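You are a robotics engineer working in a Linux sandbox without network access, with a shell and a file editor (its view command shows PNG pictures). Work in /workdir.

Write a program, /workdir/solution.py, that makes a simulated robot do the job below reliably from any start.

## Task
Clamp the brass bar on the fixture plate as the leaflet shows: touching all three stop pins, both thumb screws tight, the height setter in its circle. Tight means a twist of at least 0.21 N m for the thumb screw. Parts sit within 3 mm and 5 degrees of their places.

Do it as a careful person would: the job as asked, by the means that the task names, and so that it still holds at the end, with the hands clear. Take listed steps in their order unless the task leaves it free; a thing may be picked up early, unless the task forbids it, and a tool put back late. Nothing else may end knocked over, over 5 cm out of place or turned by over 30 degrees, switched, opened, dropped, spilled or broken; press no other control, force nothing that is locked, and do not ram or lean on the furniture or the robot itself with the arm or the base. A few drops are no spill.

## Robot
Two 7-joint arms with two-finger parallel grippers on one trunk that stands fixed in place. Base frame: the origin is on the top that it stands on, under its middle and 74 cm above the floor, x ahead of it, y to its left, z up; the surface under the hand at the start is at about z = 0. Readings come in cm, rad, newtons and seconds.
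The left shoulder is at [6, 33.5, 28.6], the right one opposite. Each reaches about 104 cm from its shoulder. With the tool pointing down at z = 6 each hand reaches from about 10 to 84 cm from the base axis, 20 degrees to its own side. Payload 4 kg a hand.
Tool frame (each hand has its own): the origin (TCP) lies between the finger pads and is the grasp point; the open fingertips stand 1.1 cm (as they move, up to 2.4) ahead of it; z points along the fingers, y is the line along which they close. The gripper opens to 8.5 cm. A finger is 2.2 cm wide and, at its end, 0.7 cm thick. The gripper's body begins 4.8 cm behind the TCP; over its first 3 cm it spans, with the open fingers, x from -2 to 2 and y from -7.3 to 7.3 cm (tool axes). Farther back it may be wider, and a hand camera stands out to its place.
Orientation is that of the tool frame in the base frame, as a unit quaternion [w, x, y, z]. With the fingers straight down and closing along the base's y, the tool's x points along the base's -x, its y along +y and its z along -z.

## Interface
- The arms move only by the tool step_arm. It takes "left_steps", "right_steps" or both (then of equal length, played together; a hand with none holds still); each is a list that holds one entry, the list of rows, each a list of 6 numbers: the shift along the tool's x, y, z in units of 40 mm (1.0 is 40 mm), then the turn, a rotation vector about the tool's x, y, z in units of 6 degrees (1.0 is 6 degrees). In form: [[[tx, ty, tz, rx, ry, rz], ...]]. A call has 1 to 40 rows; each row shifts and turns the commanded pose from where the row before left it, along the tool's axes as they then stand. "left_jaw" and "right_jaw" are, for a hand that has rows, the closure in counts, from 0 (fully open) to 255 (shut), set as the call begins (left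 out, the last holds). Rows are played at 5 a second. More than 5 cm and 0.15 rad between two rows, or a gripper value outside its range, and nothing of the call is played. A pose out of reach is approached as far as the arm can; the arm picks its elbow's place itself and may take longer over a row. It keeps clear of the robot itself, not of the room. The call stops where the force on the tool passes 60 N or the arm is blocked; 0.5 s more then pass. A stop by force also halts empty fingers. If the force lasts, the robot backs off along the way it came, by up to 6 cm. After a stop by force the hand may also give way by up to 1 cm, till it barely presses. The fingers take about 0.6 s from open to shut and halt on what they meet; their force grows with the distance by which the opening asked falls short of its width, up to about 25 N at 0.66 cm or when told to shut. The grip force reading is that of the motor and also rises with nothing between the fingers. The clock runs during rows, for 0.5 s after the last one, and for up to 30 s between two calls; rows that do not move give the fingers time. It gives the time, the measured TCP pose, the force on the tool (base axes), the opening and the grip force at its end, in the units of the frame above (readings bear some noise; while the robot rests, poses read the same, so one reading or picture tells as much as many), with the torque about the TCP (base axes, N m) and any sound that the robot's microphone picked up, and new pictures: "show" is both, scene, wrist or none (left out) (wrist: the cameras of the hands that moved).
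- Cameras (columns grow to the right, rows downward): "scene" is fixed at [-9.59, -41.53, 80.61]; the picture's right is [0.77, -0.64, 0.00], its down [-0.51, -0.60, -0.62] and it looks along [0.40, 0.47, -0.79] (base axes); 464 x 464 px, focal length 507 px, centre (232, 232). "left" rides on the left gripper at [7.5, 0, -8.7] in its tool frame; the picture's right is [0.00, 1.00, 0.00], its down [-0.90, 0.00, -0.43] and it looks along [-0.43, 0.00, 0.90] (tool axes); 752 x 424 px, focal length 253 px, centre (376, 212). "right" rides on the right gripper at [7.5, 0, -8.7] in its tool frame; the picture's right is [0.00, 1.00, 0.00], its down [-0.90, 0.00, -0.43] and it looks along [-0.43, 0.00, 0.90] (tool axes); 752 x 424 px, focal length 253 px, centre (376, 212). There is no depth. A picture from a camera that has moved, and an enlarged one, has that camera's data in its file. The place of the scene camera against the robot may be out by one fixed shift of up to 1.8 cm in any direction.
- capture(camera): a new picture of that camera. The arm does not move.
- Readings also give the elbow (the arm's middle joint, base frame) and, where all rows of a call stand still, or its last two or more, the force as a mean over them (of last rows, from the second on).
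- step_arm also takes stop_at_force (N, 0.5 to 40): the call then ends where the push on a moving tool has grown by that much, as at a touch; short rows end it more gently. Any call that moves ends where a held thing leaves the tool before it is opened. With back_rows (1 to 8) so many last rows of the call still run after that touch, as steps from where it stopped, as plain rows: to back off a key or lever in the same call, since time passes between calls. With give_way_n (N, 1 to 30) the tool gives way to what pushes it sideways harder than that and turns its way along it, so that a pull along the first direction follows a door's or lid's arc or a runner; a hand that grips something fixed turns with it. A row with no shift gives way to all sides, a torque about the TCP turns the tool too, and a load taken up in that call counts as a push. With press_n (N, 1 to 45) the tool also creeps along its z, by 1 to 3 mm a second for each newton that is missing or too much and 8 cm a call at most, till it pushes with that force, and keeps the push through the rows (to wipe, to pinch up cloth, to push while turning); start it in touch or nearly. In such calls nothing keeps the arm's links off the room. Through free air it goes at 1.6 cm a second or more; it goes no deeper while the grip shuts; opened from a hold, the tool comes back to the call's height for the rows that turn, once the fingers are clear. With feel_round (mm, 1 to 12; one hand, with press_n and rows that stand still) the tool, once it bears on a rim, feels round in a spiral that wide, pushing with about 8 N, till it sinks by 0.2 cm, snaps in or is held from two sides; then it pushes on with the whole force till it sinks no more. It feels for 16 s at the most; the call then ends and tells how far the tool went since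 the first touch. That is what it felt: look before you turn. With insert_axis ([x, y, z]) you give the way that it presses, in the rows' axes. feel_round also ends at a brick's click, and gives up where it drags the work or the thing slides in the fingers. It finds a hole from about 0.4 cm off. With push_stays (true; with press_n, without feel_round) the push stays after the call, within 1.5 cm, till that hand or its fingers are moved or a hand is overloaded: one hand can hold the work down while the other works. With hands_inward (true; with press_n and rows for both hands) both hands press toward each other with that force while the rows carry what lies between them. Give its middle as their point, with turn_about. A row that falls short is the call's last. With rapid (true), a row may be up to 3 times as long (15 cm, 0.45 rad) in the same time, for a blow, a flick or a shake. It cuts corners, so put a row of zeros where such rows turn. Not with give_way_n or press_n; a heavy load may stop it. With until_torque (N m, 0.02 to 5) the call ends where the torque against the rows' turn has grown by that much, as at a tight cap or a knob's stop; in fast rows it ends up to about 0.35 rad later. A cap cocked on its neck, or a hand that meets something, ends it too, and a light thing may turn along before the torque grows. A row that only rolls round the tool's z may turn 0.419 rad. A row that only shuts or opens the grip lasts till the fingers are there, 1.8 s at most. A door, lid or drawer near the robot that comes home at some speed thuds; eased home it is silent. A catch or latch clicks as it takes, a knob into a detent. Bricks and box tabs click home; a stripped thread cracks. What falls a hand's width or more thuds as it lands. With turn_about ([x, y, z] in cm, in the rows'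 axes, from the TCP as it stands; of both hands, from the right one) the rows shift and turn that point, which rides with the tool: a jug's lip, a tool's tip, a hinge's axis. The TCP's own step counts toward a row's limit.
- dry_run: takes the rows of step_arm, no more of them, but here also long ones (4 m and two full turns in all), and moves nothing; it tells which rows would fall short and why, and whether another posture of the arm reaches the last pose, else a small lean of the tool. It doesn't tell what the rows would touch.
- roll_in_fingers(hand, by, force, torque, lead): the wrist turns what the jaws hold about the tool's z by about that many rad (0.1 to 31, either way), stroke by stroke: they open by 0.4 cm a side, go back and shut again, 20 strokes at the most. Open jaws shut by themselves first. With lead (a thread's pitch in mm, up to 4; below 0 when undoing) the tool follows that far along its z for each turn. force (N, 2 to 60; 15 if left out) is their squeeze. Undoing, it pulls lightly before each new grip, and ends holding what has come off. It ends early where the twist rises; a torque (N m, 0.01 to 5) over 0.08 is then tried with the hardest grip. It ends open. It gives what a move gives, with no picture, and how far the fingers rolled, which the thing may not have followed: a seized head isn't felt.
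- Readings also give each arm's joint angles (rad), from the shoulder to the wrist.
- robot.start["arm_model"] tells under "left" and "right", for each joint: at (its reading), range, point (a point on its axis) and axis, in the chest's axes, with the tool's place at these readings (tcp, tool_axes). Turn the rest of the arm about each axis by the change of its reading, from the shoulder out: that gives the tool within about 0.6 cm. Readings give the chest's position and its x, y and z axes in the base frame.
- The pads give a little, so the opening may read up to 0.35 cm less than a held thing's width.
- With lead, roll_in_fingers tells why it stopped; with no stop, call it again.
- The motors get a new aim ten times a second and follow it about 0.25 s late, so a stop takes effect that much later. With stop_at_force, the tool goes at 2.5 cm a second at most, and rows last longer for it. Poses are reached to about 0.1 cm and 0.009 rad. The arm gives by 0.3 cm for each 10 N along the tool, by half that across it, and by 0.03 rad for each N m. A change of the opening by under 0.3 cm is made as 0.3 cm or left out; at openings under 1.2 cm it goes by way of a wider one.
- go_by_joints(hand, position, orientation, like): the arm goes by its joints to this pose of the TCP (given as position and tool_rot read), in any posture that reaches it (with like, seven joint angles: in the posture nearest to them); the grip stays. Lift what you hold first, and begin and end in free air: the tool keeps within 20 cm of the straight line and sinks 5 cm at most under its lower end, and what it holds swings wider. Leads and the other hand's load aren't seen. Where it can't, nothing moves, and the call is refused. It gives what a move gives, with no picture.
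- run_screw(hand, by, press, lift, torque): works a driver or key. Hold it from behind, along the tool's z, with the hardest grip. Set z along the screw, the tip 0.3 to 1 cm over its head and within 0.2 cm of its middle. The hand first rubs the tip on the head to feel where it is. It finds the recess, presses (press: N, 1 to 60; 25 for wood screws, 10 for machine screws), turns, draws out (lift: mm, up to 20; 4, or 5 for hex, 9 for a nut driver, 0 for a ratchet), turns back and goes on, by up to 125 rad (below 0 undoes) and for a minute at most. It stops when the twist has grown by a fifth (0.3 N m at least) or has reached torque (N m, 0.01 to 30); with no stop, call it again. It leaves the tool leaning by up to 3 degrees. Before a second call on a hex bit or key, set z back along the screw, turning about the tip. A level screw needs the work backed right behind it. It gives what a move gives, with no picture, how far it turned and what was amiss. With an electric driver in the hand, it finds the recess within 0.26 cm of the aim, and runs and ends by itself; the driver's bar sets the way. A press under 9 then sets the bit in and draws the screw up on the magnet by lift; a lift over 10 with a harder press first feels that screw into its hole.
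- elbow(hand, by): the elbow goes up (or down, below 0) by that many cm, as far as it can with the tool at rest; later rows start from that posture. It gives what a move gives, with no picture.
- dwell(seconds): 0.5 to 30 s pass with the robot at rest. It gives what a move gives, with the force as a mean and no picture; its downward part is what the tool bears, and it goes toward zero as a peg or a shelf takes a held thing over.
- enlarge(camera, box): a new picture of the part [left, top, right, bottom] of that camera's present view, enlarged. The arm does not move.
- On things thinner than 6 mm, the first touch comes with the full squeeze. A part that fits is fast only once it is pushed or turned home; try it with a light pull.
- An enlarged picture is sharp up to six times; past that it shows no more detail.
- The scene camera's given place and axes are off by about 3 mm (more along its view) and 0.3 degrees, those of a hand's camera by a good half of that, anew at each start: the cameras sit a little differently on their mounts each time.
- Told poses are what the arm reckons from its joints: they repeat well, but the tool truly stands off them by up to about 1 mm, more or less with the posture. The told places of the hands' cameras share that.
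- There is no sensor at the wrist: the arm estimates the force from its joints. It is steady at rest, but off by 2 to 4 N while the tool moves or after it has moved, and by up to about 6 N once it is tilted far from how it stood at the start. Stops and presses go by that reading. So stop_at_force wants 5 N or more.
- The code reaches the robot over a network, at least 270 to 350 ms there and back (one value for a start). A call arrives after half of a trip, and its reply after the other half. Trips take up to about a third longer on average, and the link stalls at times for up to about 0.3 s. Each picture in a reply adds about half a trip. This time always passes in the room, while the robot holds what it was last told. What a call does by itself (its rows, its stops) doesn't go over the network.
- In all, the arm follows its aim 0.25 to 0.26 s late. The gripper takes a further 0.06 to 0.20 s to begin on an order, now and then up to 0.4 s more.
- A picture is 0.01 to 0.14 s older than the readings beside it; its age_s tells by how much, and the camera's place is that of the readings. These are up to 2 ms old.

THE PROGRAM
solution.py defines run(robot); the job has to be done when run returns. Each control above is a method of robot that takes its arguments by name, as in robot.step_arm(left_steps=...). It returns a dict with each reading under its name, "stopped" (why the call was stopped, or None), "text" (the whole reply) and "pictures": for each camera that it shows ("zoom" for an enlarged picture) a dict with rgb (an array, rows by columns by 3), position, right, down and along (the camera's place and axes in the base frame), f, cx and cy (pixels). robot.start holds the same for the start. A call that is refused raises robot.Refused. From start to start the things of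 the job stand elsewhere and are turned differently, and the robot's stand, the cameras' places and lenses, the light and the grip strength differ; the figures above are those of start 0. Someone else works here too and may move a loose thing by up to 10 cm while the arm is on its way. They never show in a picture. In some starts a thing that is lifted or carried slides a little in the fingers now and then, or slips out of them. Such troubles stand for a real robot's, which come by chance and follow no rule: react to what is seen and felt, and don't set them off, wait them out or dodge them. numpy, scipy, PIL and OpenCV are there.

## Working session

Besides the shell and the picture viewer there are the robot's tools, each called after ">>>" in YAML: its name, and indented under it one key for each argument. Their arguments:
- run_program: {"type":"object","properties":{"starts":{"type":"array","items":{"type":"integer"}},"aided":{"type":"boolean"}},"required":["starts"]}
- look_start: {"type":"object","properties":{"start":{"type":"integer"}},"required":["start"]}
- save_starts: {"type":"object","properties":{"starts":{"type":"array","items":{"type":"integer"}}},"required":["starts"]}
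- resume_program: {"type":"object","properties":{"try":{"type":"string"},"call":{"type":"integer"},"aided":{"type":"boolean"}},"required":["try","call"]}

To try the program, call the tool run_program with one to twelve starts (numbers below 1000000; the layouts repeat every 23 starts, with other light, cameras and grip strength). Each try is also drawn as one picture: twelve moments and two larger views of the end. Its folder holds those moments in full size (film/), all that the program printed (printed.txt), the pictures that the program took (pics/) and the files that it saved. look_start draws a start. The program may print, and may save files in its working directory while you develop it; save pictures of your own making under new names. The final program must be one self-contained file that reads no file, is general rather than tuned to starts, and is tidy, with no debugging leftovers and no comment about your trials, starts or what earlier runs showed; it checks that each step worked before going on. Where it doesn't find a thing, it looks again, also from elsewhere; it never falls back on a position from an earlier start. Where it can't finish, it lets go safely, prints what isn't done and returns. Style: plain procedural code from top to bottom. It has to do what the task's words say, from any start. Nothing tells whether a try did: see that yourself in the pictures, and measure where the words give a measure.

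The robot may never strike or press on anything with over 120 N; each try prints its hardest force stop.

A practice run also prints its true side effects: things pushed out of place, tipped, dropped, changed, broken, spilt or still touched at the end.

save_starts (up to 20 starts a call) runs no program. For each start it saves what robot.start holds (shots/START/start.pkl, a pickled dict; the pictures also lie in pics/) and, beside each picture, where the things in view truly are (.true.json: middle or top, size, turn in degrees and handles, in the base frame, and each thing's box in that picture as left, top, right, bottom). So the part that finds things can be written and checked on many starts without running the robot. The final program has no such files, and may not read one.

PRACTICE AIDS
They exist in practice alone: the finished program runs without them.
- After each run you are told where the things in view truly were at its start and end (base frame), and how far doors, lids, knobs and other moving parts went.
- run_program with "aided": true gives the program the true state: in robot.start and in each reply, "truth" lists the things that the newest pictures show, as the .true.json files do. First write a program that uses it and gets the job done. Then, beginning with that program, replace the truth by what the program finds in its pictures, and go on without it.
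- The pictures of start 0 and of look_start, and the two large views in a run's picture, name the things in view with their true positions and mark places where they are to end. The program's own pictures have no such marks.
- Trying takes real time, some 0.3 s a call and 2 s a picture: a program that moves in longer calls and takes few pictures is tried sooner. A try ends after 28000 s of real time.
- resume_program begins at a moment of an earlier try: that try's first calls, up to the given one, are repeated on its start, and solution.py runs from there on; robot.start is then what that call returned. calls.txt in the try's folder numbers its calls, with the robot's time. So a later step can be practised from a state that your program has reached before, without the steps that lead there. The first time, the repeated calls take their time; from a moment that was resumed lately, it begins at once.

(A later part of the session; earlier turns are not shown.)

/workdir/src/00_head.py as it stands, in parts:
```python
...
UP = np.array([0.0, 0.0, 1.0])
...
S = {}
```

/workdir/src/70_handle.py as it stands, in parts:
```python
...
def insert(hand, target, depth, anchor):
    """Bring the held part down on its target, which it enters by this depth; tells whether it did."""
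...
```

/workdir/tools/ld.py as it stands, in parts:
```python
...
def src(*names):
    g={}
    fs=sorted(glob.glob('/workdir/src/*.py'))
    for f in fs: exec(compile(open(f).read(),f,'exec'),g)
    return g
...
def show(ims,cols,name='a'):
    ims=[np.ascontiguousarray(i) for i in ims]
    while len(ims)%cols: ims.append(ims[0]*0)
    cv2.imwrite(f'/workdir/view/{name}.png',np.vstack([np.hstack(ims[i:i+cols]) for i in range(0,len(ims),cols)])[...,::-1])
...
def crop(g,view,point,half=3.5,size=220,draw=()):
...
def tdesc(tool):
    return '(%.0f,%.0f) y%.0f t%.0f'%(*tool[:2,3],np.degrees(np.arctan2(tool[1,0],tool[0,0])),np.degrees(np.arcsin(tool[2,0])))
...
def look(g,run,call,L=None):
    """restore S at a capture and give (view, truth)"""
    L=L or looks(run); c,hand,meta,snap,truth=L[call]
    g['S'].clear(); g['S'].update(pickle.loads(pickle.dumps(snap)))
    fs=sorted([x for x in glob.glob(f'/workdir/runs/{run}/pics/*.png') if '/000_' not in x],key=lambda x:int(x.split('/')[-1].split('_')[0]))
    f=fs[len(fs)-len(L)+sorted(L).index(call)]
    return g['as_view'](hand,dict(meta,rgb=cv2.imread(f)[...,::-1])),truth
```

```bash
cd /workdir; cat tools/dev.py; cat tools/ld.py; cat tools/lg.sh; cat tools/pics.py; cat /tmp/a5.py; ls runs | tail -20
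```

```text
# ================= dev only
import pickle, time, traceback, os
DEV = {'calls': 0, 'truth': {}, 'log': None, 'looks': []}
NAMES = {'rest button': 'button', 'stop pin': 'pin', 'heel post': 'post', 'brass bar': 'bar', 'clamp strap': 'strap', 'thumb screw': 'screw', 'height setter': 'setter'}
def _fmt(a):
    if isinstance(a, np.ndarray) and a.shape == (4, 4):
        tilt = np.degrees(np.arccos(np.clip(a[2, 2], -1, 1))); v = a[:3, 0] if abs(a[2, 2]) > .95 or a[2, 2] < -.45 else -a[:3, 2]
        return '(%.2f,%.2f,%.2f t%.0f y%.0f)' % (*a[:3, 3], tilt, np.degrees(heading(v)))
    if isinstance(a, np.ndarray): return '[' + ' '.join('%.2f' % v for v in a.ravel()) + ']'
    if isinstance(a, (list, tuple)): return '[' + ' '.join(_fmt(x) for x in a) + ']'
    if isinstance(a, (float, np.floating)): return '%.2f' % a
    return str(a)
def note(*a):
    extra = ''
    if a[0] in ('inspect', 'seated', 'aim') and DEV.get('last'):
        c = [t for t in DEV['last'] if NAMES.get(t['name']) == a[1]]
        if c:
            t = min(c, key=lambda t: np.linalg.norm(np.array(t['centre']) - tool_pose(DEV['hand'])[:3, 3] * [1, 1, .5]))
            extra = ' TRUE %s t%d y%d' % (t['centre'], t['tilt'], t['yaw'])
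    DEV['log'].write('%4d %6.1f %s%s\n' % (DEV['calls'], S['now']['time_s'], ' '.join(_fmt(x) for x in a), extra)); DEV['log'].flush()
    if a[0] == 'step':
        pickle.dump(_snap(), open('S_%d.pkl' % DEV['calls'], 'wb'))
def _snap():
    return pickle.loads(pickle.dumps({k: ({a: b for a, b in v.items() if a not in ('pictures', 'truth')} if k == 'now' else v) for k, v in S.items() if k != 'robot'}))
class _Robot:
    def __init__(self, robot): self.r = robot; self.start = robot.start; self.Refused = robot.Refused
    def __getattr__(self, name):
        def call(**k):
            DEV['calls'] += 1
            try: r = getattr(self.r, name)(**k)
            except self.Refused as e:
                note('REFUSED', name, str(e)[:150]); raise
            if name in ('enlarge', 'capture'):
                DEV['last'] = r.get('truth'); DEV['hand'] = k['camera']
                pic = list(r['pictures'].values())[0]
                pickle.dump((DEV['calls'], k['camera'], {a: b for a, b in pic.items() if a != 'rgb'}, _snap(), r.get('truth')), DEV['lookfile']); DEV['lookfile'].flush()
            elif r['stopped']: note('  stopped', name, r['stopped'][:110])
            return r
        return call
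_run = run
def run(robot):
    import threading
    dog = threading.Timer(3600, lambda: os._exit(3)); dog.daemon = True; dog.start()
    DEV['log'] = open('log.txt', 'w'); DEV['lookfile'] = open('looks.pkl', 'wb')
    try: (dev_main if 'dev_main' in globals() else _run)(_Robot(robot))
    except Exception:
        DEV['log'].write(traceback.format_exc()); print('CRASH', traceback.format_exc()[-300:])
    DEV['log'].write('cpu %.0f\n' % time.process_time()); DEV['log'].close()
def resume(robot, path, calls):
    S.update(pickle.load(open(path, 'rb'))); DEV['calls'] = calls
    if not robot.start.get('pictures') or len(robot.start['pictures']) < 3:
        robot.start = dict(robot.start, pictures={h: dict(rgb=np.zeros((424, 752, 3), np.uint8), f=252.9, cx=376, cy=212) for h in SIDE})
    S['robot'] = robot
import pickle, glob, numpy as np, cv2, sys
def load(s):
    d = sorted(glob.glob(f'/workdir/runs/01[34]_start{s}/log.pkl'))[-1]
    start, log = pickle.load(open(d,'rb'))
    truth={}
    for r in [start]+[r for h,r in log]:
        for t in r.get('truth',[]): truth[(t['name'],tuple(t['centre']))]=t
    return start, log, list(truth.values())
def project(pic,P):
    d=np.asarray(P,float)-pic['position']; z=d@pic['along']
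    return np.stack([pic['cx']+pic['f']*(d@pic['right'])/z, pic['cy']+pic['f']*(d@pic['down'])/z],-1), z
def src(*names):
    g={}
    fs=sorted(glob.glob('/workdir/src/*.py'))
    for f in fs: exec(compile(open(f).read(),f,'exec'),g)
    return g
def setup(g,s):
    S=g['S']; S.clear(); st,log,truth=load(s)
    S.update(now=st,parts=[],held=None,fixed={},white={},mount={h:g['nominal_mount']() for h in g['SIDE']})
    views=[]
    for h,r in log:
        S['now']=r; views.append(g['as_view'](h,r['pictures'][h]))
    for h in g['SIDE']: g['balance_white'](h,views)
    return views,truth
def show(ims,cols,name='a'):
    ims=[np.ascontiguousarray(i) for i in ims]
    while len(ims)%cols: ims.append(ims[0]*0)
    cv2.imwrite(f'/workdir/view/{name}.png',np.vstack([np.hstack(ims[i:i+cols]) for i in range(0,len(ims),cols)])[...,::-1])
def u8(a): 
    a=np.clip(np.nan_to_num(a)*255,0,255).astype(np.uint8)[::-1,::-1]
    return a if a.ndim==3 and a.shape[2]==3 else np.dstack([a]*3)
NAMES={'rest button':'button','stop pin':'pin','heel post':'post','brass bar':'bar','clamp strap':'strap','thumb screw':'screw','height setter':'setter'}
def tparts(truth): return [dict(t,kind=NAMES[t['name']]) for t in truth if t['name'] in NAMES]
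def desc(kind,pose):
    tilt=np.degrees(np.arccos(np.clip(pose[2,2],-1,1)))
    v=pose[:3,0] if kind in('bar','strap') else -pose[:3,2]
    return '%s(%.1f,%.1f,%.1f) t%.0f y%.0f'%(kind,*pose[:3,3],tilt,np.degrees(np.arctan2(v[1],v[0])))
def crop(g,view,point,half=3.5,size=220,draw=()):
    c=g['pixels'](view,np.array(point,float)); sc=view['f']/((np.array(point)-g['camera'](view)[:3,3])@g['camera'](view)[:3,2])
    k=size/(2*half*sc); M=np.array([[k,0,size/2-k*(c[0]-.5)],[0,k,size/2-k*(c[1]-.5)]])
    im=cv2.warpAffine(view['rgb'],M,(size,size),flags=cv2.INTER_CUBIC)
    for kind,pose in draw:
        e=g['visible_edges'](kind,pose,view,[])
        for u in (g['pixels'](view,g['carried'](pose,e[0]))-c)*k+size/2:
            if 0<=u[0]<size and 0<=u[1]<size: im[int(u[1]),int(u[0])]=(0,255,0)
    return np.ascontiguousarray(im[::-1,::-1])
def true_pose(g,t):
    turn,frame,UP=g['turn'],g['frame'],g['UP']; k=t['kind']
    if k in g['FLAT']: return frame(t['centre'],turn(np.radians(t['yaw'])*UP))
    return frame(t['centre'],turn(np.radians(t['yaw']+180)*UP)@turn([0,np.radians(t['tilt']),0]))
def tdesc(tool):
    return '(%.0f,%.0f) y%.0f t%.0f'%(*tool[:2,3],np.degrees(np.arctan2(tool[1,0],tool[0,0])),np.degrees(np.arcsin(tool[2,0])))
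def wire(g,view,solids,point,half,size):
    im=crop(g,view,point,half,size)[::-1,::-1].copy()
    c=g['pixels'](view,np.array(point,float)); sc=view['f']/((np.array(point)-g['camera'](view)[:3,3])@g['camera'](view)[:3,2]); k=size/(2*half*sc)
    for pose,h,rd in solids:
        a=np.linspace(0,2*np.pi,40) if rd else np.pi/4+np.arange(5)*np.pi/2
        ring=np.stack([np.cos(a),np.sin(a)],1)*(1 if rd else 2**.5)
        for z in (-1,1):
            P=g['carried'](pose,np.column_stack([ring,0*a+z])*h)
            u=(g['pixels'](view,P)-c)*k+size/2
            if np.abs(u).max()<1e4: cv2.polylines(im,[u.astype(np.int32)],False,(0,255,0),1)
    return np.ascontiguousarray(im[::-1,::-1])
def looks(run):
    out={}
    with open(f'/workdir/runs/{run}/looks.pkl','rb') as f:
        while True:
            try: r=pickle.load(f)
            except EOFError: break
            out[r[0]]=r
    return out
def look(g,run,call,L=None):
    """restore S at a capture and give (view, truth)"""
    L=L or looks(run); c,hand,meta,snap,truth=L[call]
    g['S'].clear(); g['S'].update(pickle.loads(pickle.dumps(snap)))
    fs=sorted([x for x in glob.glob(f'/workdir/runs/{run}/pics/*.png') if '/000_' not in x],key=lambda x:int(x.split('/')[-1].split('_')[0]))
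    f=fs[len(fs)-len(L)+sorted(L).index(call)]
    return g['as_view'](hand,dict(meta,rgb=cv2.imread(f)[...,::-1])),truth
#!/bin/bash
# lg.sh RUN FROM TO
awk -v a=${2:-0} -v b=${3:-9999} '($1>=a && $1<=b) || $1 !~ /^[0-9]+$/' /workdir/runs/$1/log.txt | grep -vE ' shift | push | drag ' | sed -E 's/ +/ /g; s/the force on the tool changed by as much as was asked.*/touch/' | cut -c1-${W:-200}
import sys; sys.path.insert(0,'/workdir/tools')
from ld import *
g=src(); g['note']=lambda *a:None; globals().update(g)
run=sys.argv[1]
L=looks(run); print(sorted(L))
ims=[]
for c in (map(int,sys.argv[2:]) if len(sys.argv)>2 else sorted(L)):
    v,t=look(g,run,c,L); ims.append(cv2.resize(v['rgb'][::-1,::-1],(564,318),interpolation=cv2.INTER_AREA))
    cv2.putText(ims[-1],str(c),(5,20),0,.7,(255,0,0),2)
show(ims,3)
import sys,pickle,collections,re; sys.path.insert(0,'/workdir/tools')
from ld import *
g=src(); g['note']=lambda *a:None; globals().update(g)
np.set_printoptions(precision=2,suppress=True,linewidth=200)
R=collections.defaultdict(list)
for s in (25,26,27,28,30,32,33,34,35,36):
    run=f'021_start{s}'; L=looks(run)
    for line in open(f'runs/{run}/log.txt'):
        w=line.split()
        if len(w)<4 or w[2]!='seated': continue
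        c=int(w[0]); kind=w[3]
        view,truth=look(g,run,c,L); tool=tool_pose(view['hand'])
        for k in {kind,'screw' if kind=='strap' else kind}:
            target=min([gl for kk,gl in goals() if kk==k],key=lambda gl:np.linalg.norm(gl[:2,3]-tool[:2,3]-tool[:2,2]*3))
            T=[t for t in tparts(truth) if t['kind']==k and np.linalg.norm(np.array(t['centre'])-target[:3,3])<.7]
            if T and k=='screw': target[2,3]=5.0 if T[0]['centre'][2]>4.8 else 4.45
            me=[p for p in S['parts'] if p['kind']==k and (p['home'] is None and np.linalg.norm(p['pose'][:2,3]-target[:2,3])>0 or np.linalg.norm(p['pose'][:2,3]-target[:2,3])<1)]
            S['parts']=[p for p in S['parts'] if not any(p is m for m in me)]
            if k!=kind: S['parts'].append(dict(kind='strap',pose=min([gl for kk,gl in goals() if kk=='strap'],key=lambda gl:np.linalg.norm(gl[:2,3]-tool[:2,3])),home=1))
            shift=sighted_shift(view,None); screens=bench_solids()
            doubt = (0.015, 0.015, 0.5, 1e-4, 1e-4, 1e-4) if k in RING_OF else (0.4, 0.4, 1e-3, 1e-4, 1e-4, 0.05)
            seen,a=fit(k, shifted(target, shift), [view], doubt, (0.5, 0.35, 0.2, 0.12, 0.08), screens)
            R[k,bool(T)].append('%.2f/%.2f/%.1f'%(a,overlap(k,seen,[view],screens) if k!='strap' else 0,(seen-target)[2,3]))
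for k,v in sorted(R.items()): print(k,' '.join(sorted(v)[:18] if k[1] else sorted(v)[::-1]))
021_start34
021_start35
021_start36
022_start25
022_start30
022_start33
023_start33
024_start33
025_start37
025_start38
025_start39
025_start40
025_start41
025_start42
025_start43
025_start44
025_start45
025_start47
025_start52
025_start69
```

```bash
cd /workdir; grep -n -i -E "forget|look round|look again|avoided|no route" runs/025_start69/log.txt | cut -c1-200 | head -40; grep -c . runs/025_start69/log.txt; cat runs/025_start69/printed.txt | tail -5
```

```text
36:  79  224.3 forget button (35.93,4.36,0.75 t76 y179)
37:  79  224.3 look round [44.62 25.84 0.00]
39:  83  232.2 look again button 1
41: 114  321.3 look again button 2
43: 146  421.6 look again button 3
45: 178  522.6 avoided left (39.18,8.31,3.95 t165 y60)
46: 178  522.6 avoided left (39.09,8.35,3.95 t165 y75)
47: 178  522.6 avoided left (39.25,8.25,3.95 t165 y45)
48: 178  522.6 avoided left (39.00,8.36,3.95 t165 y90)
49: 178  522.6 avoided left (38.91,8.35,3.95 t165 y105)
50: 178  522.6 avoided left (38.82,8.31,3.95 t165 y120)
51: 178  522.6 avoided left (39.18,7.69,3.95 t165 y-60)
52: 178  522.6 avoided left (38.65,8.09,3.95 t165 y165)
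53
Not done: no part is fitted at the place of a button; no part is fitted at the place of a pin; no part is fitted at the place of a pin; no part is fitted at the place of a pin; no part is fitted at the place of a post; no part is fitted at the place of a post; no part is fitted at the place of a bar; no part is fitted at the place of a strap; no part is fitted at the place of a strap; no part is fitted at the place of a screw; no part is fitted at the place of a screw; no part is fitted at the place of a setter.
```

```bash
cd /workdir; W=260 tools/lg.sh 025_start69 0 999 | tail -42; ls runs/025_start69 runs/025_start69/film
```

```text
 33 94.3 tries pin [[(35.87,14.57,1.80 t0 y0) 0.40] [(15.95,7.43,1.80 t0 y0) 0.45] [(39.97,16.82,1.80 t0 y0) 0.38] [(39.82,15.87,1.80 t0 y-0) 0.09] [(15.28,8.55,0.60 t90 y-59) 0.05] [(29.30,6.54,2.30 t0 y0) 0.08] [(29.12,0.90,2.30 t0 y-0) 0.08]]
 33 94.3 tries screw [[(37.54,-6.41,1.13 t76 y145) 0.26] [(8.36,-9.70,1.55 t90 y72) 0.30] [(53.13,-13.80,1.13 t76 y52) 0.08] [(49.25,-12.48,1.55 t90 y64) 0.11]]
 33 94.3 step button
 37 132.2 inspect button (40.79,9.91,1.10 t0 y0) [[(40.79,9.85,1.10 t0 y0) 0.63] [(40.79,9.85,1.10 t0 y0) 0.56]] TRUE [40.9, 9.9, 1.1] t0 y30
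 37 132.2 move button left (40.79,9.85,3.75 t180 y30) (27.30,7.03,4.54 t180 y30) True False
 40 139.7 grip True 1.60 [0.04 -0.03 0.03]
 43 143.8 aim button [-0.02 0.00 0.01] [0.16 -0.91 0.00] 0.57 TRUE [27.4, 7.1, 8.3] t0 y44
 45 147.1 aim button [0.03 -0.01 0.01] [-0.01 3.22 0.00] 0.45 TRUE [27.4, 7.1, 3.8] t1 y44
 48 149.8 stopped step_arm stopped in row 8 (left hand): touch
 48 152.5 lower 0.04 [0.10 -0.80 0.90] 1.56
 51 155.9 seated button [0.01 0.00 -0.01] 0.00 0.35 TRUE [27.3, 7.2, 1.9] t0 y44
 51 155.9 step button
 56 171.5 inspect button (18.89,21.44,1.10 t0 y-0) [[(18.68,21.38,1.10 t0 y-0) 0.67] [(18.68,21.38,1.10 t0 y-0) 0.59]] TRUE [18.8, 21.4, 1.1] t0 y131
 56 171.5 move button right (18.68,21.38,3.75 t180 y15) (24.70,7.02,4.54 t180 y-15) True False
 59 178.9 grip True 1.60 [-0.07 -0.05 -0.06]
 62 183.2 aim button [0.03 0.08 0.01] [0.11 -1.88 0.01] 0.57 TRUE [24.9, 6.9, 8.5] t0 y101
 64 186.5 aim button [0.02 -0.01 0.00] [0.16 0.65 0.01] 0.50 TRUE [24.7, 7.2, 3.8] t2 y101
 67 191.7 lower -0.01 [-1.20 -1.70 3.60] 1.60
 70 195.1 seated button [0.02 0.01 0.02] 0.00 0.43 TRUE [24.7, 7.2, 1.9] t0 y101
 70 195.1 step button
 74 210.8 inspect button (35.85,4.45,0.75 t76 y175) [[(35.93,4.36,0.75 t76 y179) 0.44] [(35.93,4.36,0.75 t76 y179) 0.43]] TRUE [35.8, 4.4, 0.7] t75 y79
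 74 210.8 move button left (37.26,4.33,2.92 t150 y179) (39.46,9.72,2.91 t134 y75) False False
 77 218.5 grip True 1.56 [-0.06 -0.14 0.01]
 79 220.8 stopped go_by_joints stopped (left hand): the held thing left the tool; the commanded pose is now the measured one
 79 224.3 forget button (35.93,4.36,0.75 t76 y179)
 79 224.3 look round [44.62 25.84 0.00]
 83 232.2 tries button []
 83 232.2 look again button 1
 114 321.3 tries button [[(-9.38,55.36,1.10 t0 y0) 0.05] [(44.71,57.87,1.10 t0 y-0) 0.21] [(27.34,7.16,1.90 t0 y-0) 0.23] [(24.70,7.17,1.90 t0 y0) 0.21] [(26.19,0.40,1.90 t0 y0) 0.08]]
 114 321.3 look again button 2
 146 421.6 tries button [[(44.72,57.80,1.10 t0 y-0) 0.20] [(27.36,7.10,1.90 t0 y0) 0.22] [(24.71,7.14,1.90 t0 y-0) 0.20] [(26.40,-0.34,1.55 t76 y-72) 0.11]]
 146 421.6 look again button 3
 178 522.6 tries button [[(-9.95,51.73,1.10 t0 y-0) 0.08] [(44.89,57.82,1.10 t0 y0) 0.17] [(-9.97,6.91,1.10 t0 y0) 0.06] [(27.39,7.11,1.90 t0 y0) 0.21] [(24.63,7.25,1.90 t0 y0) 0.21] [(25.92,0.35,1.90 t0 y-0) 0.09]]
 178 522.6 avoided left (39.18,8.31,3.95 t165 y60)
 178 522.6 avoided left (39.09,8.35,3.95 t165 y75)
 178 522.6 avoided left (39.25,8.25,3.95 t165 y45)
 178 522.6 avoided left (39.00,8.36,3.95 t165 y90)
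 178 522.6 avoided left (38.91,8.35,3.95 t165 y105)
 178 522.6 avoided left (38.82,8.31,3.95 t165 y120)
 178 522.6 avoided left (39.18,7.69,3.95 t165 y-60)
 178 522.6 avoided left (38.65,8.09,3.95 t165 y165)
cpu 43
runs/025_start69:
S_33.pkl
S_51.pkl
S_70.pkl
calls.txt
film
film.png
log.txt
looks.pkl
pics
printed.txt
solution.py

runs/025_start69/film:
00_0s.png
01_22s.png
02_57s.png
03_79s.png
04_132s.png
05_156s.png
06_203s.png
07_245s.png
08_306s.png
09_362s.png
10_463s.png
11_544s.png
```

```bash
cd /workdir; for s in 37 38 39 40 41 42 43 44 45 47 52; do echo "== $s"; grep -E " (seated|aim) screw" runs/025_start$s/log.txt | sed -E 's/ +/ /g' | cut -c1-150 | head -14; done
```

```text
== 37
 422 932.8 aim screw [0.15 0.06 -0.02] [-0.15 1.11 0.19] 0.52 TRUE [31.1, -28.5, 11.6] t1 y-90
 424 935.1 aim screw [-0.10 0.00 0.07] [-0.07 -2.12 0.09] 0.52 TRUE [31.1, -28.5, 9.3] t1 y-89
 430 944.8 seated screw [-0.01 0.01 -0.05] 0.00 0.09 TRUE [31.0, -28.6, 5.0] t0 y-89
 432 948.6 seated screw [-0.01 -0.01 -0.08] 0.00 0.08 TRUE [31.0, -28.6, 5.0] t0 y-89
 434 954.8 seated screw [0.00 -0.01 -0.12] 0.00 0.11 TRUE [31.0, -28.6, 5.0] t0 y-89
 458 1031.1 aim screw [0.06 0.08 -0.02] [-0.46 0.72 0.39] 0.41 TRUE [31.1, -13.3, 11.5] t1 y83
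 460 1033.7 aim screw [0.01 -0.02 -0.00] [-0.24 0.06 0.20] 0.41 TRUE [31.1, -13.4, 9.2] t1 y83
 466 1043.8 seated screw [0.00 -0.00 -0.03] 0.00 0.15 TRUE [31.0, -13.4, 5.0] t0 y79
 469 1049.5 seated screw [0.00 -0.01 -0.05] 0.00 0.09 TRUE [31.0, -28.6, 5.0] t0 y-89
 470 1049.5 seated screw [0.00 0.00 0.00] 0.00 0.00 TRUE [31.0, -28.6, 5.0] t0 y-89
 472 1053.0 seated screw [-0.03 -0.01 -0.04] 0.00 0.11 TRUE [31.0, -13.4, 5.0] t0 y79
== 38
 365 754.9 aim screw [-0.04 0.01 0.02] [0.14 -1.44 -0.06] 0.22 TRUE [30.8, -18.0, 11.2] t14 y90
 367 757.4 aim screw [0.01 0.02 0.01] [-0.05 -0.70 0.02] 0.21 TRUE [30.7, -18.0, 8.7] t16 y90
 373 769.4 seated screw [-0.01 0.00 -0.06] 0.00 0.02 TRUE [44.3, -11.4, 3.1] t180 y115
 375 772.8 seated screw [0.00 -0.00 -0.14] 0.00 0.01 TRUE [44.3, -11.4, 3.1] t180 y115
 377 778.9 seated screw [0.00 0.00 -0.22] 0.00 0.01 TRUE [44.3, -11.4, 3.1] t180 y115
 391 810.9 aim screw [0.08 -0.03 -0.00] [0.08 0.09 -0.04] 0.25 TRUE [31.0, -17.0, 13.7] t104 y172
 393 813.2 aim screw [0.00 -0.02 0.00] [0.10 -0.20 -0.05] 0.25 TRUE [31.0, -17.3, 11.4] t104 y172
 399 822.6 seated screw [0.00 -0.00 -0.15] 0.00 0.10 TRUE [31.1, -16.1, 6.3] t72 y-172
 429 911.0 aim screw [0.12 0.08 -0.08] [-0.80 4.65 0.47] 0.41 TRUE [31.2, -3.4, 11.5] t3 y93
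 431 913.3 aim screw [0.01 0.00 -0.01] [-0.25 0.58 0.15] 0.43 TRUE [31.0, -3.7, 9.2] t5 y93
 437 928.8 seated screw [-0.02 0.01 -0.30] 0.00 0.09 TRUE [30.7, -3.2, 5.1] t7 y92
 440 934.1 seated screw [0.00 0.00 -0.00] 0.00 0.00 TRUE [31.0, -16.1, 6.3] t73 y-172
 442 936.7 seated screw [-0.02 0.00 -0.71] 0.00 0.07 TRUE [30.7, -3.2, 5.1] t7 y92
 444 942.9 seated screw [0.00 0.01 -0.05] 0.00 0.02 TRUE [30.7, -3.2, 5.1] t7 y92
== 39
 327 701.9 aim screw [-0.03 -0.04 0.01] [0.42 0.08 -0.20] 0.36 TRUE [30.9, -8.3, 11.5] t1 y-153
 329 704.2 aim screw [0.01 0.00 0.00] [0.20 0.38 -0.11] 0.34 TRUE [31.0, -8.6, 9.3] t1 y-153
 335 713.6 seated screw [0.01 0.01 -0.05] 0.00 0.04 TRUE [31.0, -8.6, 5.0] t0 y-153
 337 716.6 seated screw [0.01 0.01 -0.27] 0.00 0.04 TRUE [31.0, -8.6, 5.0] t0 y-153
 339 722.6 seated screw [-0.00 0.00 -0.27] 0.00 0.12 TRUE [31.0, -8.6, 5.0] t0 y-153
 352 760.0 aim screw [0.02 -0.04 0.02] [0.06 -0.47 -0.07] 0.50 TRUE [31.0, 6.7, 11.5] t0 y104
 354 762.3 aim screw [-0.02 0.00 0.01] [-0.10 -0.20 0.12] 0.49 TRUE [31.0, 6.9, 9.3] t1 y103
 360 771.7 seated screw [0.01 -0.01 0.01] 0.00 0.10 TRUE [31.0, 6.6, 5.0] t0 y102
 363 777.5 seated screw [0.00 -0.00 -0.00] 0.00 0.00 TRUE [31.0, -8.6, 5.0] t0 y-153
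 365 779.9 seated screw [-0.00 -0.01 -0.08] 0.00 0.09 TRUE [31.0, 6.6, 5.0] t0 y102
 367 785.8 seated screw [0.01 -0.01 -0.07] 0.00 0.03 TRUE [31.0, 6.6, 5.0] t0 y102
 372 793.3 seated screw [0.00 0.00 0.00] 0.00 0.00 TRUE [31.0, 6.6, 5.0] t0 y102
 374 799.7 seated screw [-0.01 -0.01 0.06] 0.00 0.10 TRUE [31.0, -8.6, 5.0] t0 y-153
== 40
 351 803.8 aim screw [0.13 -0.01 -0.03] [0.34 1.13 -0.42] 0.33 TRUE [26.0, 6.2, 11.6] t0 y-83
 353 806.1 aim screw [-0.13 0.01 0.09] [0.11 -2.65 -0.13] 0.38 TRUE [26.0, 6.3, 9.4] t1 y-83
 359 815.5 seated screw [0.01 0.01 -0.05] 0.00 0.09 TRUE [26.0, 6.4, 5.0] t0 y-82
 395 897.4 aim screw [-0.04 -0.07 0.05] [0.18 -1.41 -0.21] 0.45 TRUE [25.9, 21.4, 11.6] t1 y-61
 397 899.6 aim screw [0.00 -0.01 -0.00] [0.00 0.23 -0.01] 0.46 TRUE [26.0, 21.6, 9.3] t1 y-61
 403 909.4 seated screw [-0.01 -0.00 -0.06] 0.00 0.12 TRUE [26.0, 21.6, 5.0] t0 y-61
 406 915.9 seated screw [-0.00 -0.01 -0.48] 0.00 0.13 TRUE [26.0, 6.4, 5.0] t0 y-82
 407 915.9 seated screw [-0.01 -0.01 -0.04] 0.00 0.04 TRUE [26.0, 6.4, 5.0] t0 y-82
 409 919.2 seated screw [0.00 -0.01 -0.13] 0.00 0.11 TRUE [26.0, 21.6, 5.0] t0 y-61
== 41
 345 780.2 aim screw [0.07 0.02 -0.02] [0.32 1.17 -0.19] 0.39 TRUE [26.0, -13.6, 11.6] t1 y-89
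 347 782.9 aim screw [0.04 0.01 -0.04] [0.04 2.11 -0.03] 0.37 TRUE [26.0, -13.6, 9.3] t1 y-90
 353 793.2 seated screw [0.01 0.01 -0.08] 0.00 0.07 TRUE [26.0, -13.6, 5.0] t0 y-89
 355 797.2 seated screw [0.01 0.00 -0.31] 0.00 0.04 TRUE [26.0, -13.6, 5.0] t0 y-89
 357 803.5 seated screw [-0.01 -0.01 -0.21] 0.00 0.11 TRUE [26.0, -13.6, 5.0] t0 y-89
 379 856.2 aim screw [-0.01 0.01 -0.02] [0.43 0.81 -0.52] 0.38 TRUE [26.1, 1.6, 11.6] t1 y-104
 381 858.8 aim screw [-0.11 -0.01 0.06] [0.40 -1.99 -0.45] 0.44 TRUE [26.0, 1.7, 9.3] t1 y-104
 387 868.6 seated screw [0.01 0.00 -0.05] 0.00 0.18 TRUE [26.0, 1.6, 5.0] t0 y-104
 390 873.8 seated screw [0.00 0.00 0.00] 0.00 0.00 TRUE [26.0, 1.6, 5.0] t0 y-104
 392 876.6 seated screw [0.01 -0.00 -0.13] 0.00 0.11 TRUE [26.0, -13.6, 5.0] t0 y-89
 393 876.6 seated screw [0.01 0.00 -0.06] 0.00 0.12 TRUE [26.0, -13.6, 5.0] t0 y-89
== 42
 357 797.1 aim screw [0.06 0.08 -0.03] [0.10 1.23 -0.08] 0.45 TRUE [26.1, -13.6, 11.4] t0 y57
 359 799.6 aim screw [-0.01 0.00 0.00] [0.10 -0.07 -0.08] 0.43 TRUE [26.0, -13.5, 9.2] t1 y57
 365 809.3 seated screw [0.02 0.00 -0.16] 0.00 0.32 TRUE [26.0, -13.6, 5.0] t0 y47
 472 1130.5 aim screw [-0.15 0.10 0.02] [0.02 -0.79 -0.02] 0.46 TRUE [26.0, 1.4, 11.6] t0 y-135
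 474 1133.0 aim screw [-0.02 0.01 0.02] [0.15 -0.55 -0.17] 0.48 TRUE [26.1, 1.8, 9.2] t0 y-135
 480 1143.0 seated screw [-0.00 0.00 -0.01] 0.00 0.20 TRUE [26.0, 1.6, 5.0] t0 y-135
 483 1149.2 seated screw [0.00 0.00 0.00] 0.00 0.00 TRUE [26.0, 1.6, 5.0] t0 y-135
 485 1152.3 seated screw [0.02 -0.00 -0.06] 0.00 0.05 TRUE [26.0, -13.6, 5.0] t0 y47
 487 1158.5 seated screw [-0.00 -0.03 -0.23] 0.00 0.12 TRUE [26.0, -13.6, 5.0] t0 y47
 488 1158.5 seated screw [0.00 0.00 0.00] 0.00 0.11 TRUE [26.0, -13.6, 5.0] t0 y47
== 43
 426 1013.5 aim screw [0.30 -0.11 -0.14] [0.49 5.08 -0.62] 0.50 TRUE [31.2, 1.0, 11.4] t14 y-74
 428 1015.8 aim screw [0.03 0.01 -0.02] [0.07 0.75 -0.11] 0.50 TRUE [31.0, 1.2, 9.2] t9 y-74
 434 1036.3 seated screw [0.01 0.00 0.15] 0.00 0.04 TRUE [31.4, 1.5, 5.1] t5 y-71
 436 1041.7 seated screw [0.01 0.03 -0.67] 0.00 0.04 TRUE [31.4, 1.5, 5.1] t5 y-71
 438 1047.8 seated screw [0.00 0.00 -0.23] 0.00 0.05 TRUE [31.4, 1.5, 5.1] t5 y-71
 466 1119.0 aim screw [-0.05 0.00 0.03] [-0.14 -1.01 0.16] 0.46 TRUE [31.1, 1.8, 5.5] t24 y-57
 468 1121.3 aim screw [0.02 0.04 -0.12] [-0.20 4.27 0.26] 0.48 TRUE [31.0, 1.8, 5.4] t27 y-62
 474 1145.8 seated screw [0.02 -0.00 0.00] 0.00 0.08 TRUE [30.9, 0.0, 8.4] t58 y-119
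 476 1150.0 seated screw [0.02 -0.00 0.51] 0.00 0.06 TRUE [30.9, 0.0, 8.4] t58 y-119
 478 1156.1 seated screw [0.00 0.00 -0.21] 0.00 0.04 TRUE [30.9, 0.0, 8.4] t58 y-119
== 44
 410 951.4 aim screw [0.09 -0.02 -0.07] [0.27 3.05 -0.23] 0.38 TRUE [31.1, 1.4, 11.6] t0 y-93
 412 953.9 aim screw [0.05 -0.00 -0.02] [0.10 0.94 -0.08] 0.40 TRUE [31.1, 1.5, 9.3] t3 y-93
 418 971.6 seated screw [-0.02 0.00 -0.02] 0.00 0.06 TRUE [31.0, 1.4, 5.0] t0 y-102
 420 975.2 seated screw [-0.03 0.00 -0.26] 0.00 0.03 TRUE [31.0, 1.4, 5.0] t0 y-102
 422 981.5 seated screw [-0.01 -0.00 -0.28] 0.00 0.10 TRUE [31.0, 1.4, 5.0] t0 y-102
 445 1045.9 aim screw [-0.04 0.00 0.02] [-0.09 -0.43 0.10] 0.47 TRUE [31.0, 16.4, 11.7] t1 y67
 447 1048.3 aim screw [0.00 -0.00 -0.01] [-0.00 0.26 0.00] 0.47 TRUE [31.0, 16.6, 9.3] t0 y67
 453 1058.5 seated screw [0.01 -0.01 -0.06] 0.00 0.10 TRUE [31.0, 16.6, 5.0] t0 y61
 456 1064.0 seated screw [-0.01 -0.01 -0.24] 0.00 0.05 TRUE [31.0, 16.6, 5.0] t0 y61
 458 1066.3 seated screw [0.00 0.01 -0.24] 0.00 0.04 TRUE [31.0, 16.6, 5.0] t0 y61
 460 1072.7 seated screw [0.01 0.00 -0.24] 0.00 0.05 TRUE [31.0, 16.6, 5.0] t0 y61
 465 1080.7 seated screw [0.02 -0.02 0.06] 0.00 0.04 TRUE [31.0, 16.6, 5.0] t0 y61
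 467 1086.9 seated screw [0.01 0.01 -0.19] 0.00 0.03 TRUE [31.0, 1.4, 5.0] t0 y-102
 469 1093.1 seated screw [-0.01 0.00 -0.26] 0.00 0.10 TRUE [31.0, 1.4, 5.0] t0 y-102
== 45
 314 679.9 aim screw [0.04 -0.01 -0.05] [-0.09 2.16 0.08] 0.40 TRUE [31.1, -13.5, 11.6] t1 y76
 316 682.3 aim screw [-0.00 0.01 0.00] [-0.14 -0.04 0.12] 0.40 TRUE [31.0, -13.8, 9.2] t2 y76
 322 695.0 seated screw [-0.03 0.00 0.01] 0.00 0.25 TRUE [31.0, -13.6, 5.0] t0 y79
 334 724.4 aim screw [0.02 -0.01 -0.01] [-0.04 0.71 0.02] 0.35 TRUE [31.1, 1.6, 11.6] t1 y-90
 336 726.8 aim screw [0.01 0.00 0.00] [-0.03 0.21 0.02] 0.33 TRUE [31.0, 1.7, 9.3] t1 y-90
 342 736.3 seated screw [-0.01 0.00 0.03] 0.00 0.06 TRUE [31.0, 1.6, 5.0] t0 y-90
 344 739.3 seated screw [-0.02 0.00 -0.03] 0.00 0.04 TRUE [31.0, 1.6, 5.0] t0 y-90
 346 745.5 seated screw [-0.01 -0.00 -0.23] 0.00 0.12 TRUE [31.0, 1.6, 5.0] t0 y-90
 349 748.9 seated screw [-0.02 -0.00 -0.10] 0.00 0.10 TRUE [31.0, 1.6, 5.0] t0 y-90
 350 748.9 seated screw [-0.02 -0.00 -0.15] 0.00 0.04 TRUE [31.0, 1.6, 5.0] t0 y-90
 352 751.7 seated screw [-0.00 -0.00 -0.19] 0.00 0.11 TRUE [31.0, 1.6, 5.0] t0 y-90
== 47
 276 591.4 aim screw [0.11 0.03 -0.01] [0.09 0.28 -0.10] 0.51 TRUE [31.0, -8.6, 11.4] t0 y61
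 278 593.8 aim screw [-0.01 -0.01 0.01] [0.05 -0.18 -0.06] 0.49 TRUE [30.9, -8.7, 9.1] t1 y61
 284 603.9 seated screw [-0.02 0.01 0.03] 0.00 0.40 TRUE [31.0, -8.6, 5.0] t0 y63
 341 757.5 aim screw [-0.02 0.03 0.01] [0.01 -0.37 -0.01] 0.49 TRUE [31.0, 6.5, 11.5] t0 y7
 343 760.0 aim screw [-0.01 0.00 0.00] [0.00 -0.08 -0.00] 0.49 TRUE [31.0, 6.5, 9.2] t0 y7
 349 770.0 seated screw [-0.01 -0.00 0.01] 0.00 0.14 TRUE [31.0, 6.6, 5.0] t0 y6
 352 776.3 seated screw [0.00 -0.00 0.00] 0.00 0.00 TRUE [31.0, 6.6, 5.0] t0 y6
 354 779.2 seated screw [-0.02 0.00 -0.05] 0.00 0.04 TRUE [31.0, -8.6, 5.0] t0 y63
 356 785.5 seated screw [-0.00 0.00 -0.28] 0.00 0.14 TRUE [31.0, -8.6, 5.0] t0 y63
 357 785.5 seated screw [0.00 0.00 -0.03] 0.00 0.11 TRUE [31.0, -8.6, 5.0] t0 y63
== 52
 363 840.4 aim screw [-0.03 0.06 0.00] [0.01 0.03 -0.02] 0.50 TRUE [30.9, -8.7, 11.6] t0 y61
 365 842.8 aim screw [-0.00 0.00 0.01] [0.01 -0.08 -0.01] 0.48 TRUE [31.0, -8.7, 9.3] t0 y61
 371 852.9 seated screw [-0.01 -0.00 -0.05] 0.00 0.41 TRUE [31.0, -8.6, 5.0] t0 y62
 396 926.4 aim screw [-0.01 -0.01 0.05] [-0.06 -1.59 0.06] 0.43 TRUE [31.0, 6.6, 11.7] t1 y-55
 398 928.8 aim screw [0.20 -0.00 -0.11] [-0.06 4.08 0.06] 0.43 TRUE [31.1, 6.6, 9.3] t2 y-55
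 404 942.2 seated screw [0.01 0.01 -0.02] 0.00 0.22 TRUE [31.0, 6.6, 5.0] t0 y-54
 407 948.5 seated screw [-0.01 0.00 -0.01] 0.00 0.12 TRUE [31.0, -8.6, 5.0] t0 y62
 408 948.5 seated screw [0.00 0.00 0.00] 0.00 0.00 TRUE [31.0, -8.6, 5.0] t0 y62
 410 952.0 seated screw [0.01 -0.01 -0.09] 0.00 0.11 TRUE [31.0, 6.6, 5.0] t0 y-54
```

```bash
cd /workdir; cat > /tmp/b1.py <<'E'
import sys; sys.path.insert(0,'/workdir/tools')
from ld import *
g=src(); g['note']=lambda *a:None; globals().update(g)
ims=[]
for a in sys.argv[1:]:
    s,c=a.split(':'); run='025_start'+s; c=int(c)
    v,t=look(g,run,c)
    held=v['tool']@S['grip']
    ims.append(crop(g,v,held[:3,3]-0.5*UP,4.5,380,[('screw',held)]))
    cv2.putText(ims[-1],a+' '+tdesc(v['tool']),(5,20),0,.55,(255,0,0),2)
show(ims,4)
E
python3 /tmp/b1.py 38:365 38:367 38:391 38:429 43:426 43:428 43:466 39:327 37:422 40:351 47:276 52:398; W=220 tools/lg.sh 025_start38 345 400; W=220 tools/lg.sh 025_start43 405 470
```

```text
 345 713.2 seated strap [-0.05 0.05 0.00] 0.20 0.48 TRUE [31.0, -18.9, 4.8] t0 y-90
 346 713.2 seated strap [0.14 0.04 -0.00] 1.20 0.50 TRUE [31.0, -18.9, 4.8] t0 y-90
 346 713.2 step screw
 351 727.7 inspect screw (38.42,-34.95,1.55 t90 y-36) [[(38.62,-34.84,1.55 t90 y-36) 0.09] [(38.62,-34.75,1.13 t76 y-36) 0.09] [(38.33,-34.59,1.13 t76 y-37) 0.10]] TRUE [38.7, -34.6, 1.6] t90 y-30
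 353 730.2 inspect screw (38.33,-34.59,1.13 t76 y-37) [[(38.35,-34.57,1.13 t76 y-36) 0.10] [(38.35,-34.56,1.13 t76 y-36) 0.09] [(38.32,-34.55,1.13 t76 y-36) 0.08]] TRUE [38.7, -34.6, 1.6] t90 y-30
 353 730.2 move screw left (35.43,-32.45,2.87 t130 y-36) (31.02,-17.72,8.89 t154 y90) True False
 356 738.4 grip True 3.17 [0.11 -0.03 -0.02]
 358 740.6 REFUSED go_by_joints it found no way there; nothing moved
 359 740.6 REFUSED go_by_joints it found no way there; nothing moved
 361 744.7 REFUSED go_by_joints it found no way there; nothing moved
 365 754.9 aim screw [-0.04 0.01 0.02] [0.14 -1.44 -0.06] 0.22 TRUE [30.8, -18.0, 11.2] t14 y90
 367 757.4 aim screw [0.01 0.02 0.01] [-0.05 -0.70 0.02] 0.21 TRUE [30.7, -18.0, 8.7] t16 y90
 369 758.9 stopped step_arm stopped in row 4 (left hand): touch
 369 760.6 lower 3.69 [-1.60 0.20 0.40] 3.17
 370 760.6 stopped step_arm stopped in row 3 (left hand): it sank and bears again, or is held from two sides; the commanded pose is now th
 370 765.7 feel stopped in row 3 (left hand): it sank and bears again, or is held from two sides; the commanded pose is now the measured one
 373 769.4 seated screw [-0.01 0.00 -0.06] 0.00 0.02 TRUE [44.3, -11.4, 3.1] t180 y115
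 375 772.8 seated screw [0.00 -0.00 -0.14] 0.00 0.01 TRUE [44.3, -11.4, 3.1] t180 y115
 377 778.9 seated screw [0.00 0.00 -0.22] 0.00 0.01 TRUE [44.3, -11.4, 3.1] t180 y115
 377 778.9 forget screw (31.02,-18.54,4.97 t0 y-90)
 377 778.9 look round [31.02 -18.54 0.00]
 381 786.6 tries screw [[(45.40,-10.10,1.13 t76 y56) 0.27] [(29.93,-12.68,3.13 t76 y-2) 0.12] [(29.98,-9.72,3.13 t76 y-8) 0.12]]
 384 794.6 inspect screw (45.40,-10.10,1.13 t76 y56) [[(45.46,-9.96,1.13 t76 y54) 0.10] [(45.58,-9.79,1.13 t76 y53) 0.10] [(44.88,-9.88,1.55 t90 y67) 0.09]] TRUE [44.3, -11.4, 3.1] t180 y115
 384 794.6 move screw left (43.32,-12.86,2.87 t130 y54) (31.02,-17.72,8.89 t154 y90) True False
 387 802.7 grip True 3.07 [0.07 0.03 -0.06]
 391 810.9 aim screw [0.08 -0.03 -0.00] [0.08 0.09 -0.04] 0.25 TRUE [31.0, -17.0, 13.7] t104 y172
 393 813.2 aim screw [0.00 -0.02 0.00] [0.10 -0.20 -0.05] 0.25 TRUE [31.0, -17.3, 11.4] t104 y172
 396 817.0 stopped step_arm stopped in row 8 (left hand): touch
 396 819.4 lower 0.44 [-1.80 0.60 1.30] 3.07
 399 822.6 seated screw [0.00 -0.00 -0.15] 0.00 0.10 TRUE [31.1, -16.1, 6.3] t72 y-172
 399 822.6 step screw
cpu 82
 405 958.6 aim strap [-0.00 0.01 0.01] [-0.06 0.12 -0.06] 0.39 TRUE [31.0, 16.9, 6.3] t1 y90
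 408 963.5 lower 0.01 [1.50 1.70 3.90] 2.39
 411 967.2 seated strap [-0.07 0.02 0.00] 0.30 0.55 TRUE [30.9, 16.9, 4.8] t0 y90
 414 971.1 seated strap [-0.07 -0.06 -0.00] 0.20 0.41 TRUE [31.0, 1.2, 4.8] t0 y-91
 415 971.1 seated strap [0.04 0.14 0.00] 0.60 0.47 TRUE [31.0, 1.2, 4.8] t0 y-91
 415 971.1 step screw
 420 991.1 inspect screw (50.06,-29.17,1.13 t76 y110) [[(49.95,-29.17,1.13 t76 y114) 0.19] [(49.55,-28.99,1.55 t90 y119) 0.17]] TRUE [49.8, -29.0, 1.6] t90 y115
 420 991.1 move screw right (51.16,-31.95,3.11 t150 y114) (31.30,0.26,8.43 t134 y-75) True False
 423 999.0 grip True 3.15 [0.02 0.04 0.07]
 426 1013.5 aim screw [0.30 -0.11 -0.14] [0.49 5.08 -0.62] 0.50 TRUE [31.2, 1.0, 11.4] t14 y-74
 428 1015.8 aim screw [0.03 0.01 -0.02] [0.07 0.75 -0.11] 0.50 TRUE [31.0, 1.2, 9.2] t9 y-74
 430 1017.3 stopped step_arm stopped in row 4 (right hand): touch
 430 1018.9 lower 3.39 [0.50 0.60 1.30] 3.12
 431 1018.9 stopped step_arm stopped in row 3 (right hand): it sank and bears again, or is held from two sides; the commanded pose is now t
 431 1033.1 feel stopped in row 3 (right hand): it sank and bears again, or is held from two sides; the commanded pose is now the measured one
 434 1036.3 seated screw [0.01 0.00 0.15] 0.00 0.04 TRUE [31.4, 1.5, 5.1] t5 y-71
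 436 1041.7 seated screw [0.01 0.03 -0.67] 0.00 0.04 TRUE [31.4, 1.5, 5.1] t5 y-71
 438 1047.8 seated screw [0.00 0.00 -0.23] 0.00 0.05 TRUE [31.4, 1.5, 5.1] t5 y-71
 438 1047.8 forget screw (30.99,1.40,5.01 t0 y105)
 438 1047.8 look round [30.99 1.40 0.00]
 442 1055.4 tries screw [[(31.18,-3.67,3.13 t76 y-140) 0.06]]
 445 1063.0 inspect screw (14.11,6.85,1.55 t90 y43) [[(14.07,6.84,1.55 t90 y39) 0.20] [(14.12,6.75,1.55 t90 y36) 0.18]] TRUE [14.1, 6.7, 1.6] t90 y36
 445 1063.0 move screw right (12.48,5.53,2.92 t165 y39) (43.24,-11.76,2.92 t165 y45) False False
 448 1070.3 grip True 3.15 [0.03 -0.01 -0.01]
 453 1082.2 lower 0.00 [0.50 -1.80 3.50] 3.15
 460 1100.5 inspect screw (44.70,-10.30,1.55 t90 y45) [[(44.88,-10.51,1.55 t90 y43) 0.15] [(44.97,-10.62,1.55 t90 y41) 0.14]] TRUE [44.8, -10.6, 1.6] t90 y-47
 460 1100.5 move screw left (42.40,-12.80,2.87 t140 y43) (30.99,0.09,8.39 t130 y-90) True False
 463 1107.8 grip True 3.08 [0.10 0.08 -0.07]
 466 1119.0 aim screw [-0.05 0.00 0.03] [-0.14 -1.01 0.16] 0.46 TRUE [31.1, 1.8, 5.5] t24 y-57
 468 1121.3 aim screw [0.02 0.04 -0.12] [-0.20 4.27 0.26] 0.48 TRUE [31.0, 1.8, 5.4] t27 y-62
 470 1122.8 stopped step_arm stopped in row 4 (left hand): touch
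 470 1124.4 lower 3.80 [0.80 -1.40 -0.50] 3.04
cpu 67
```

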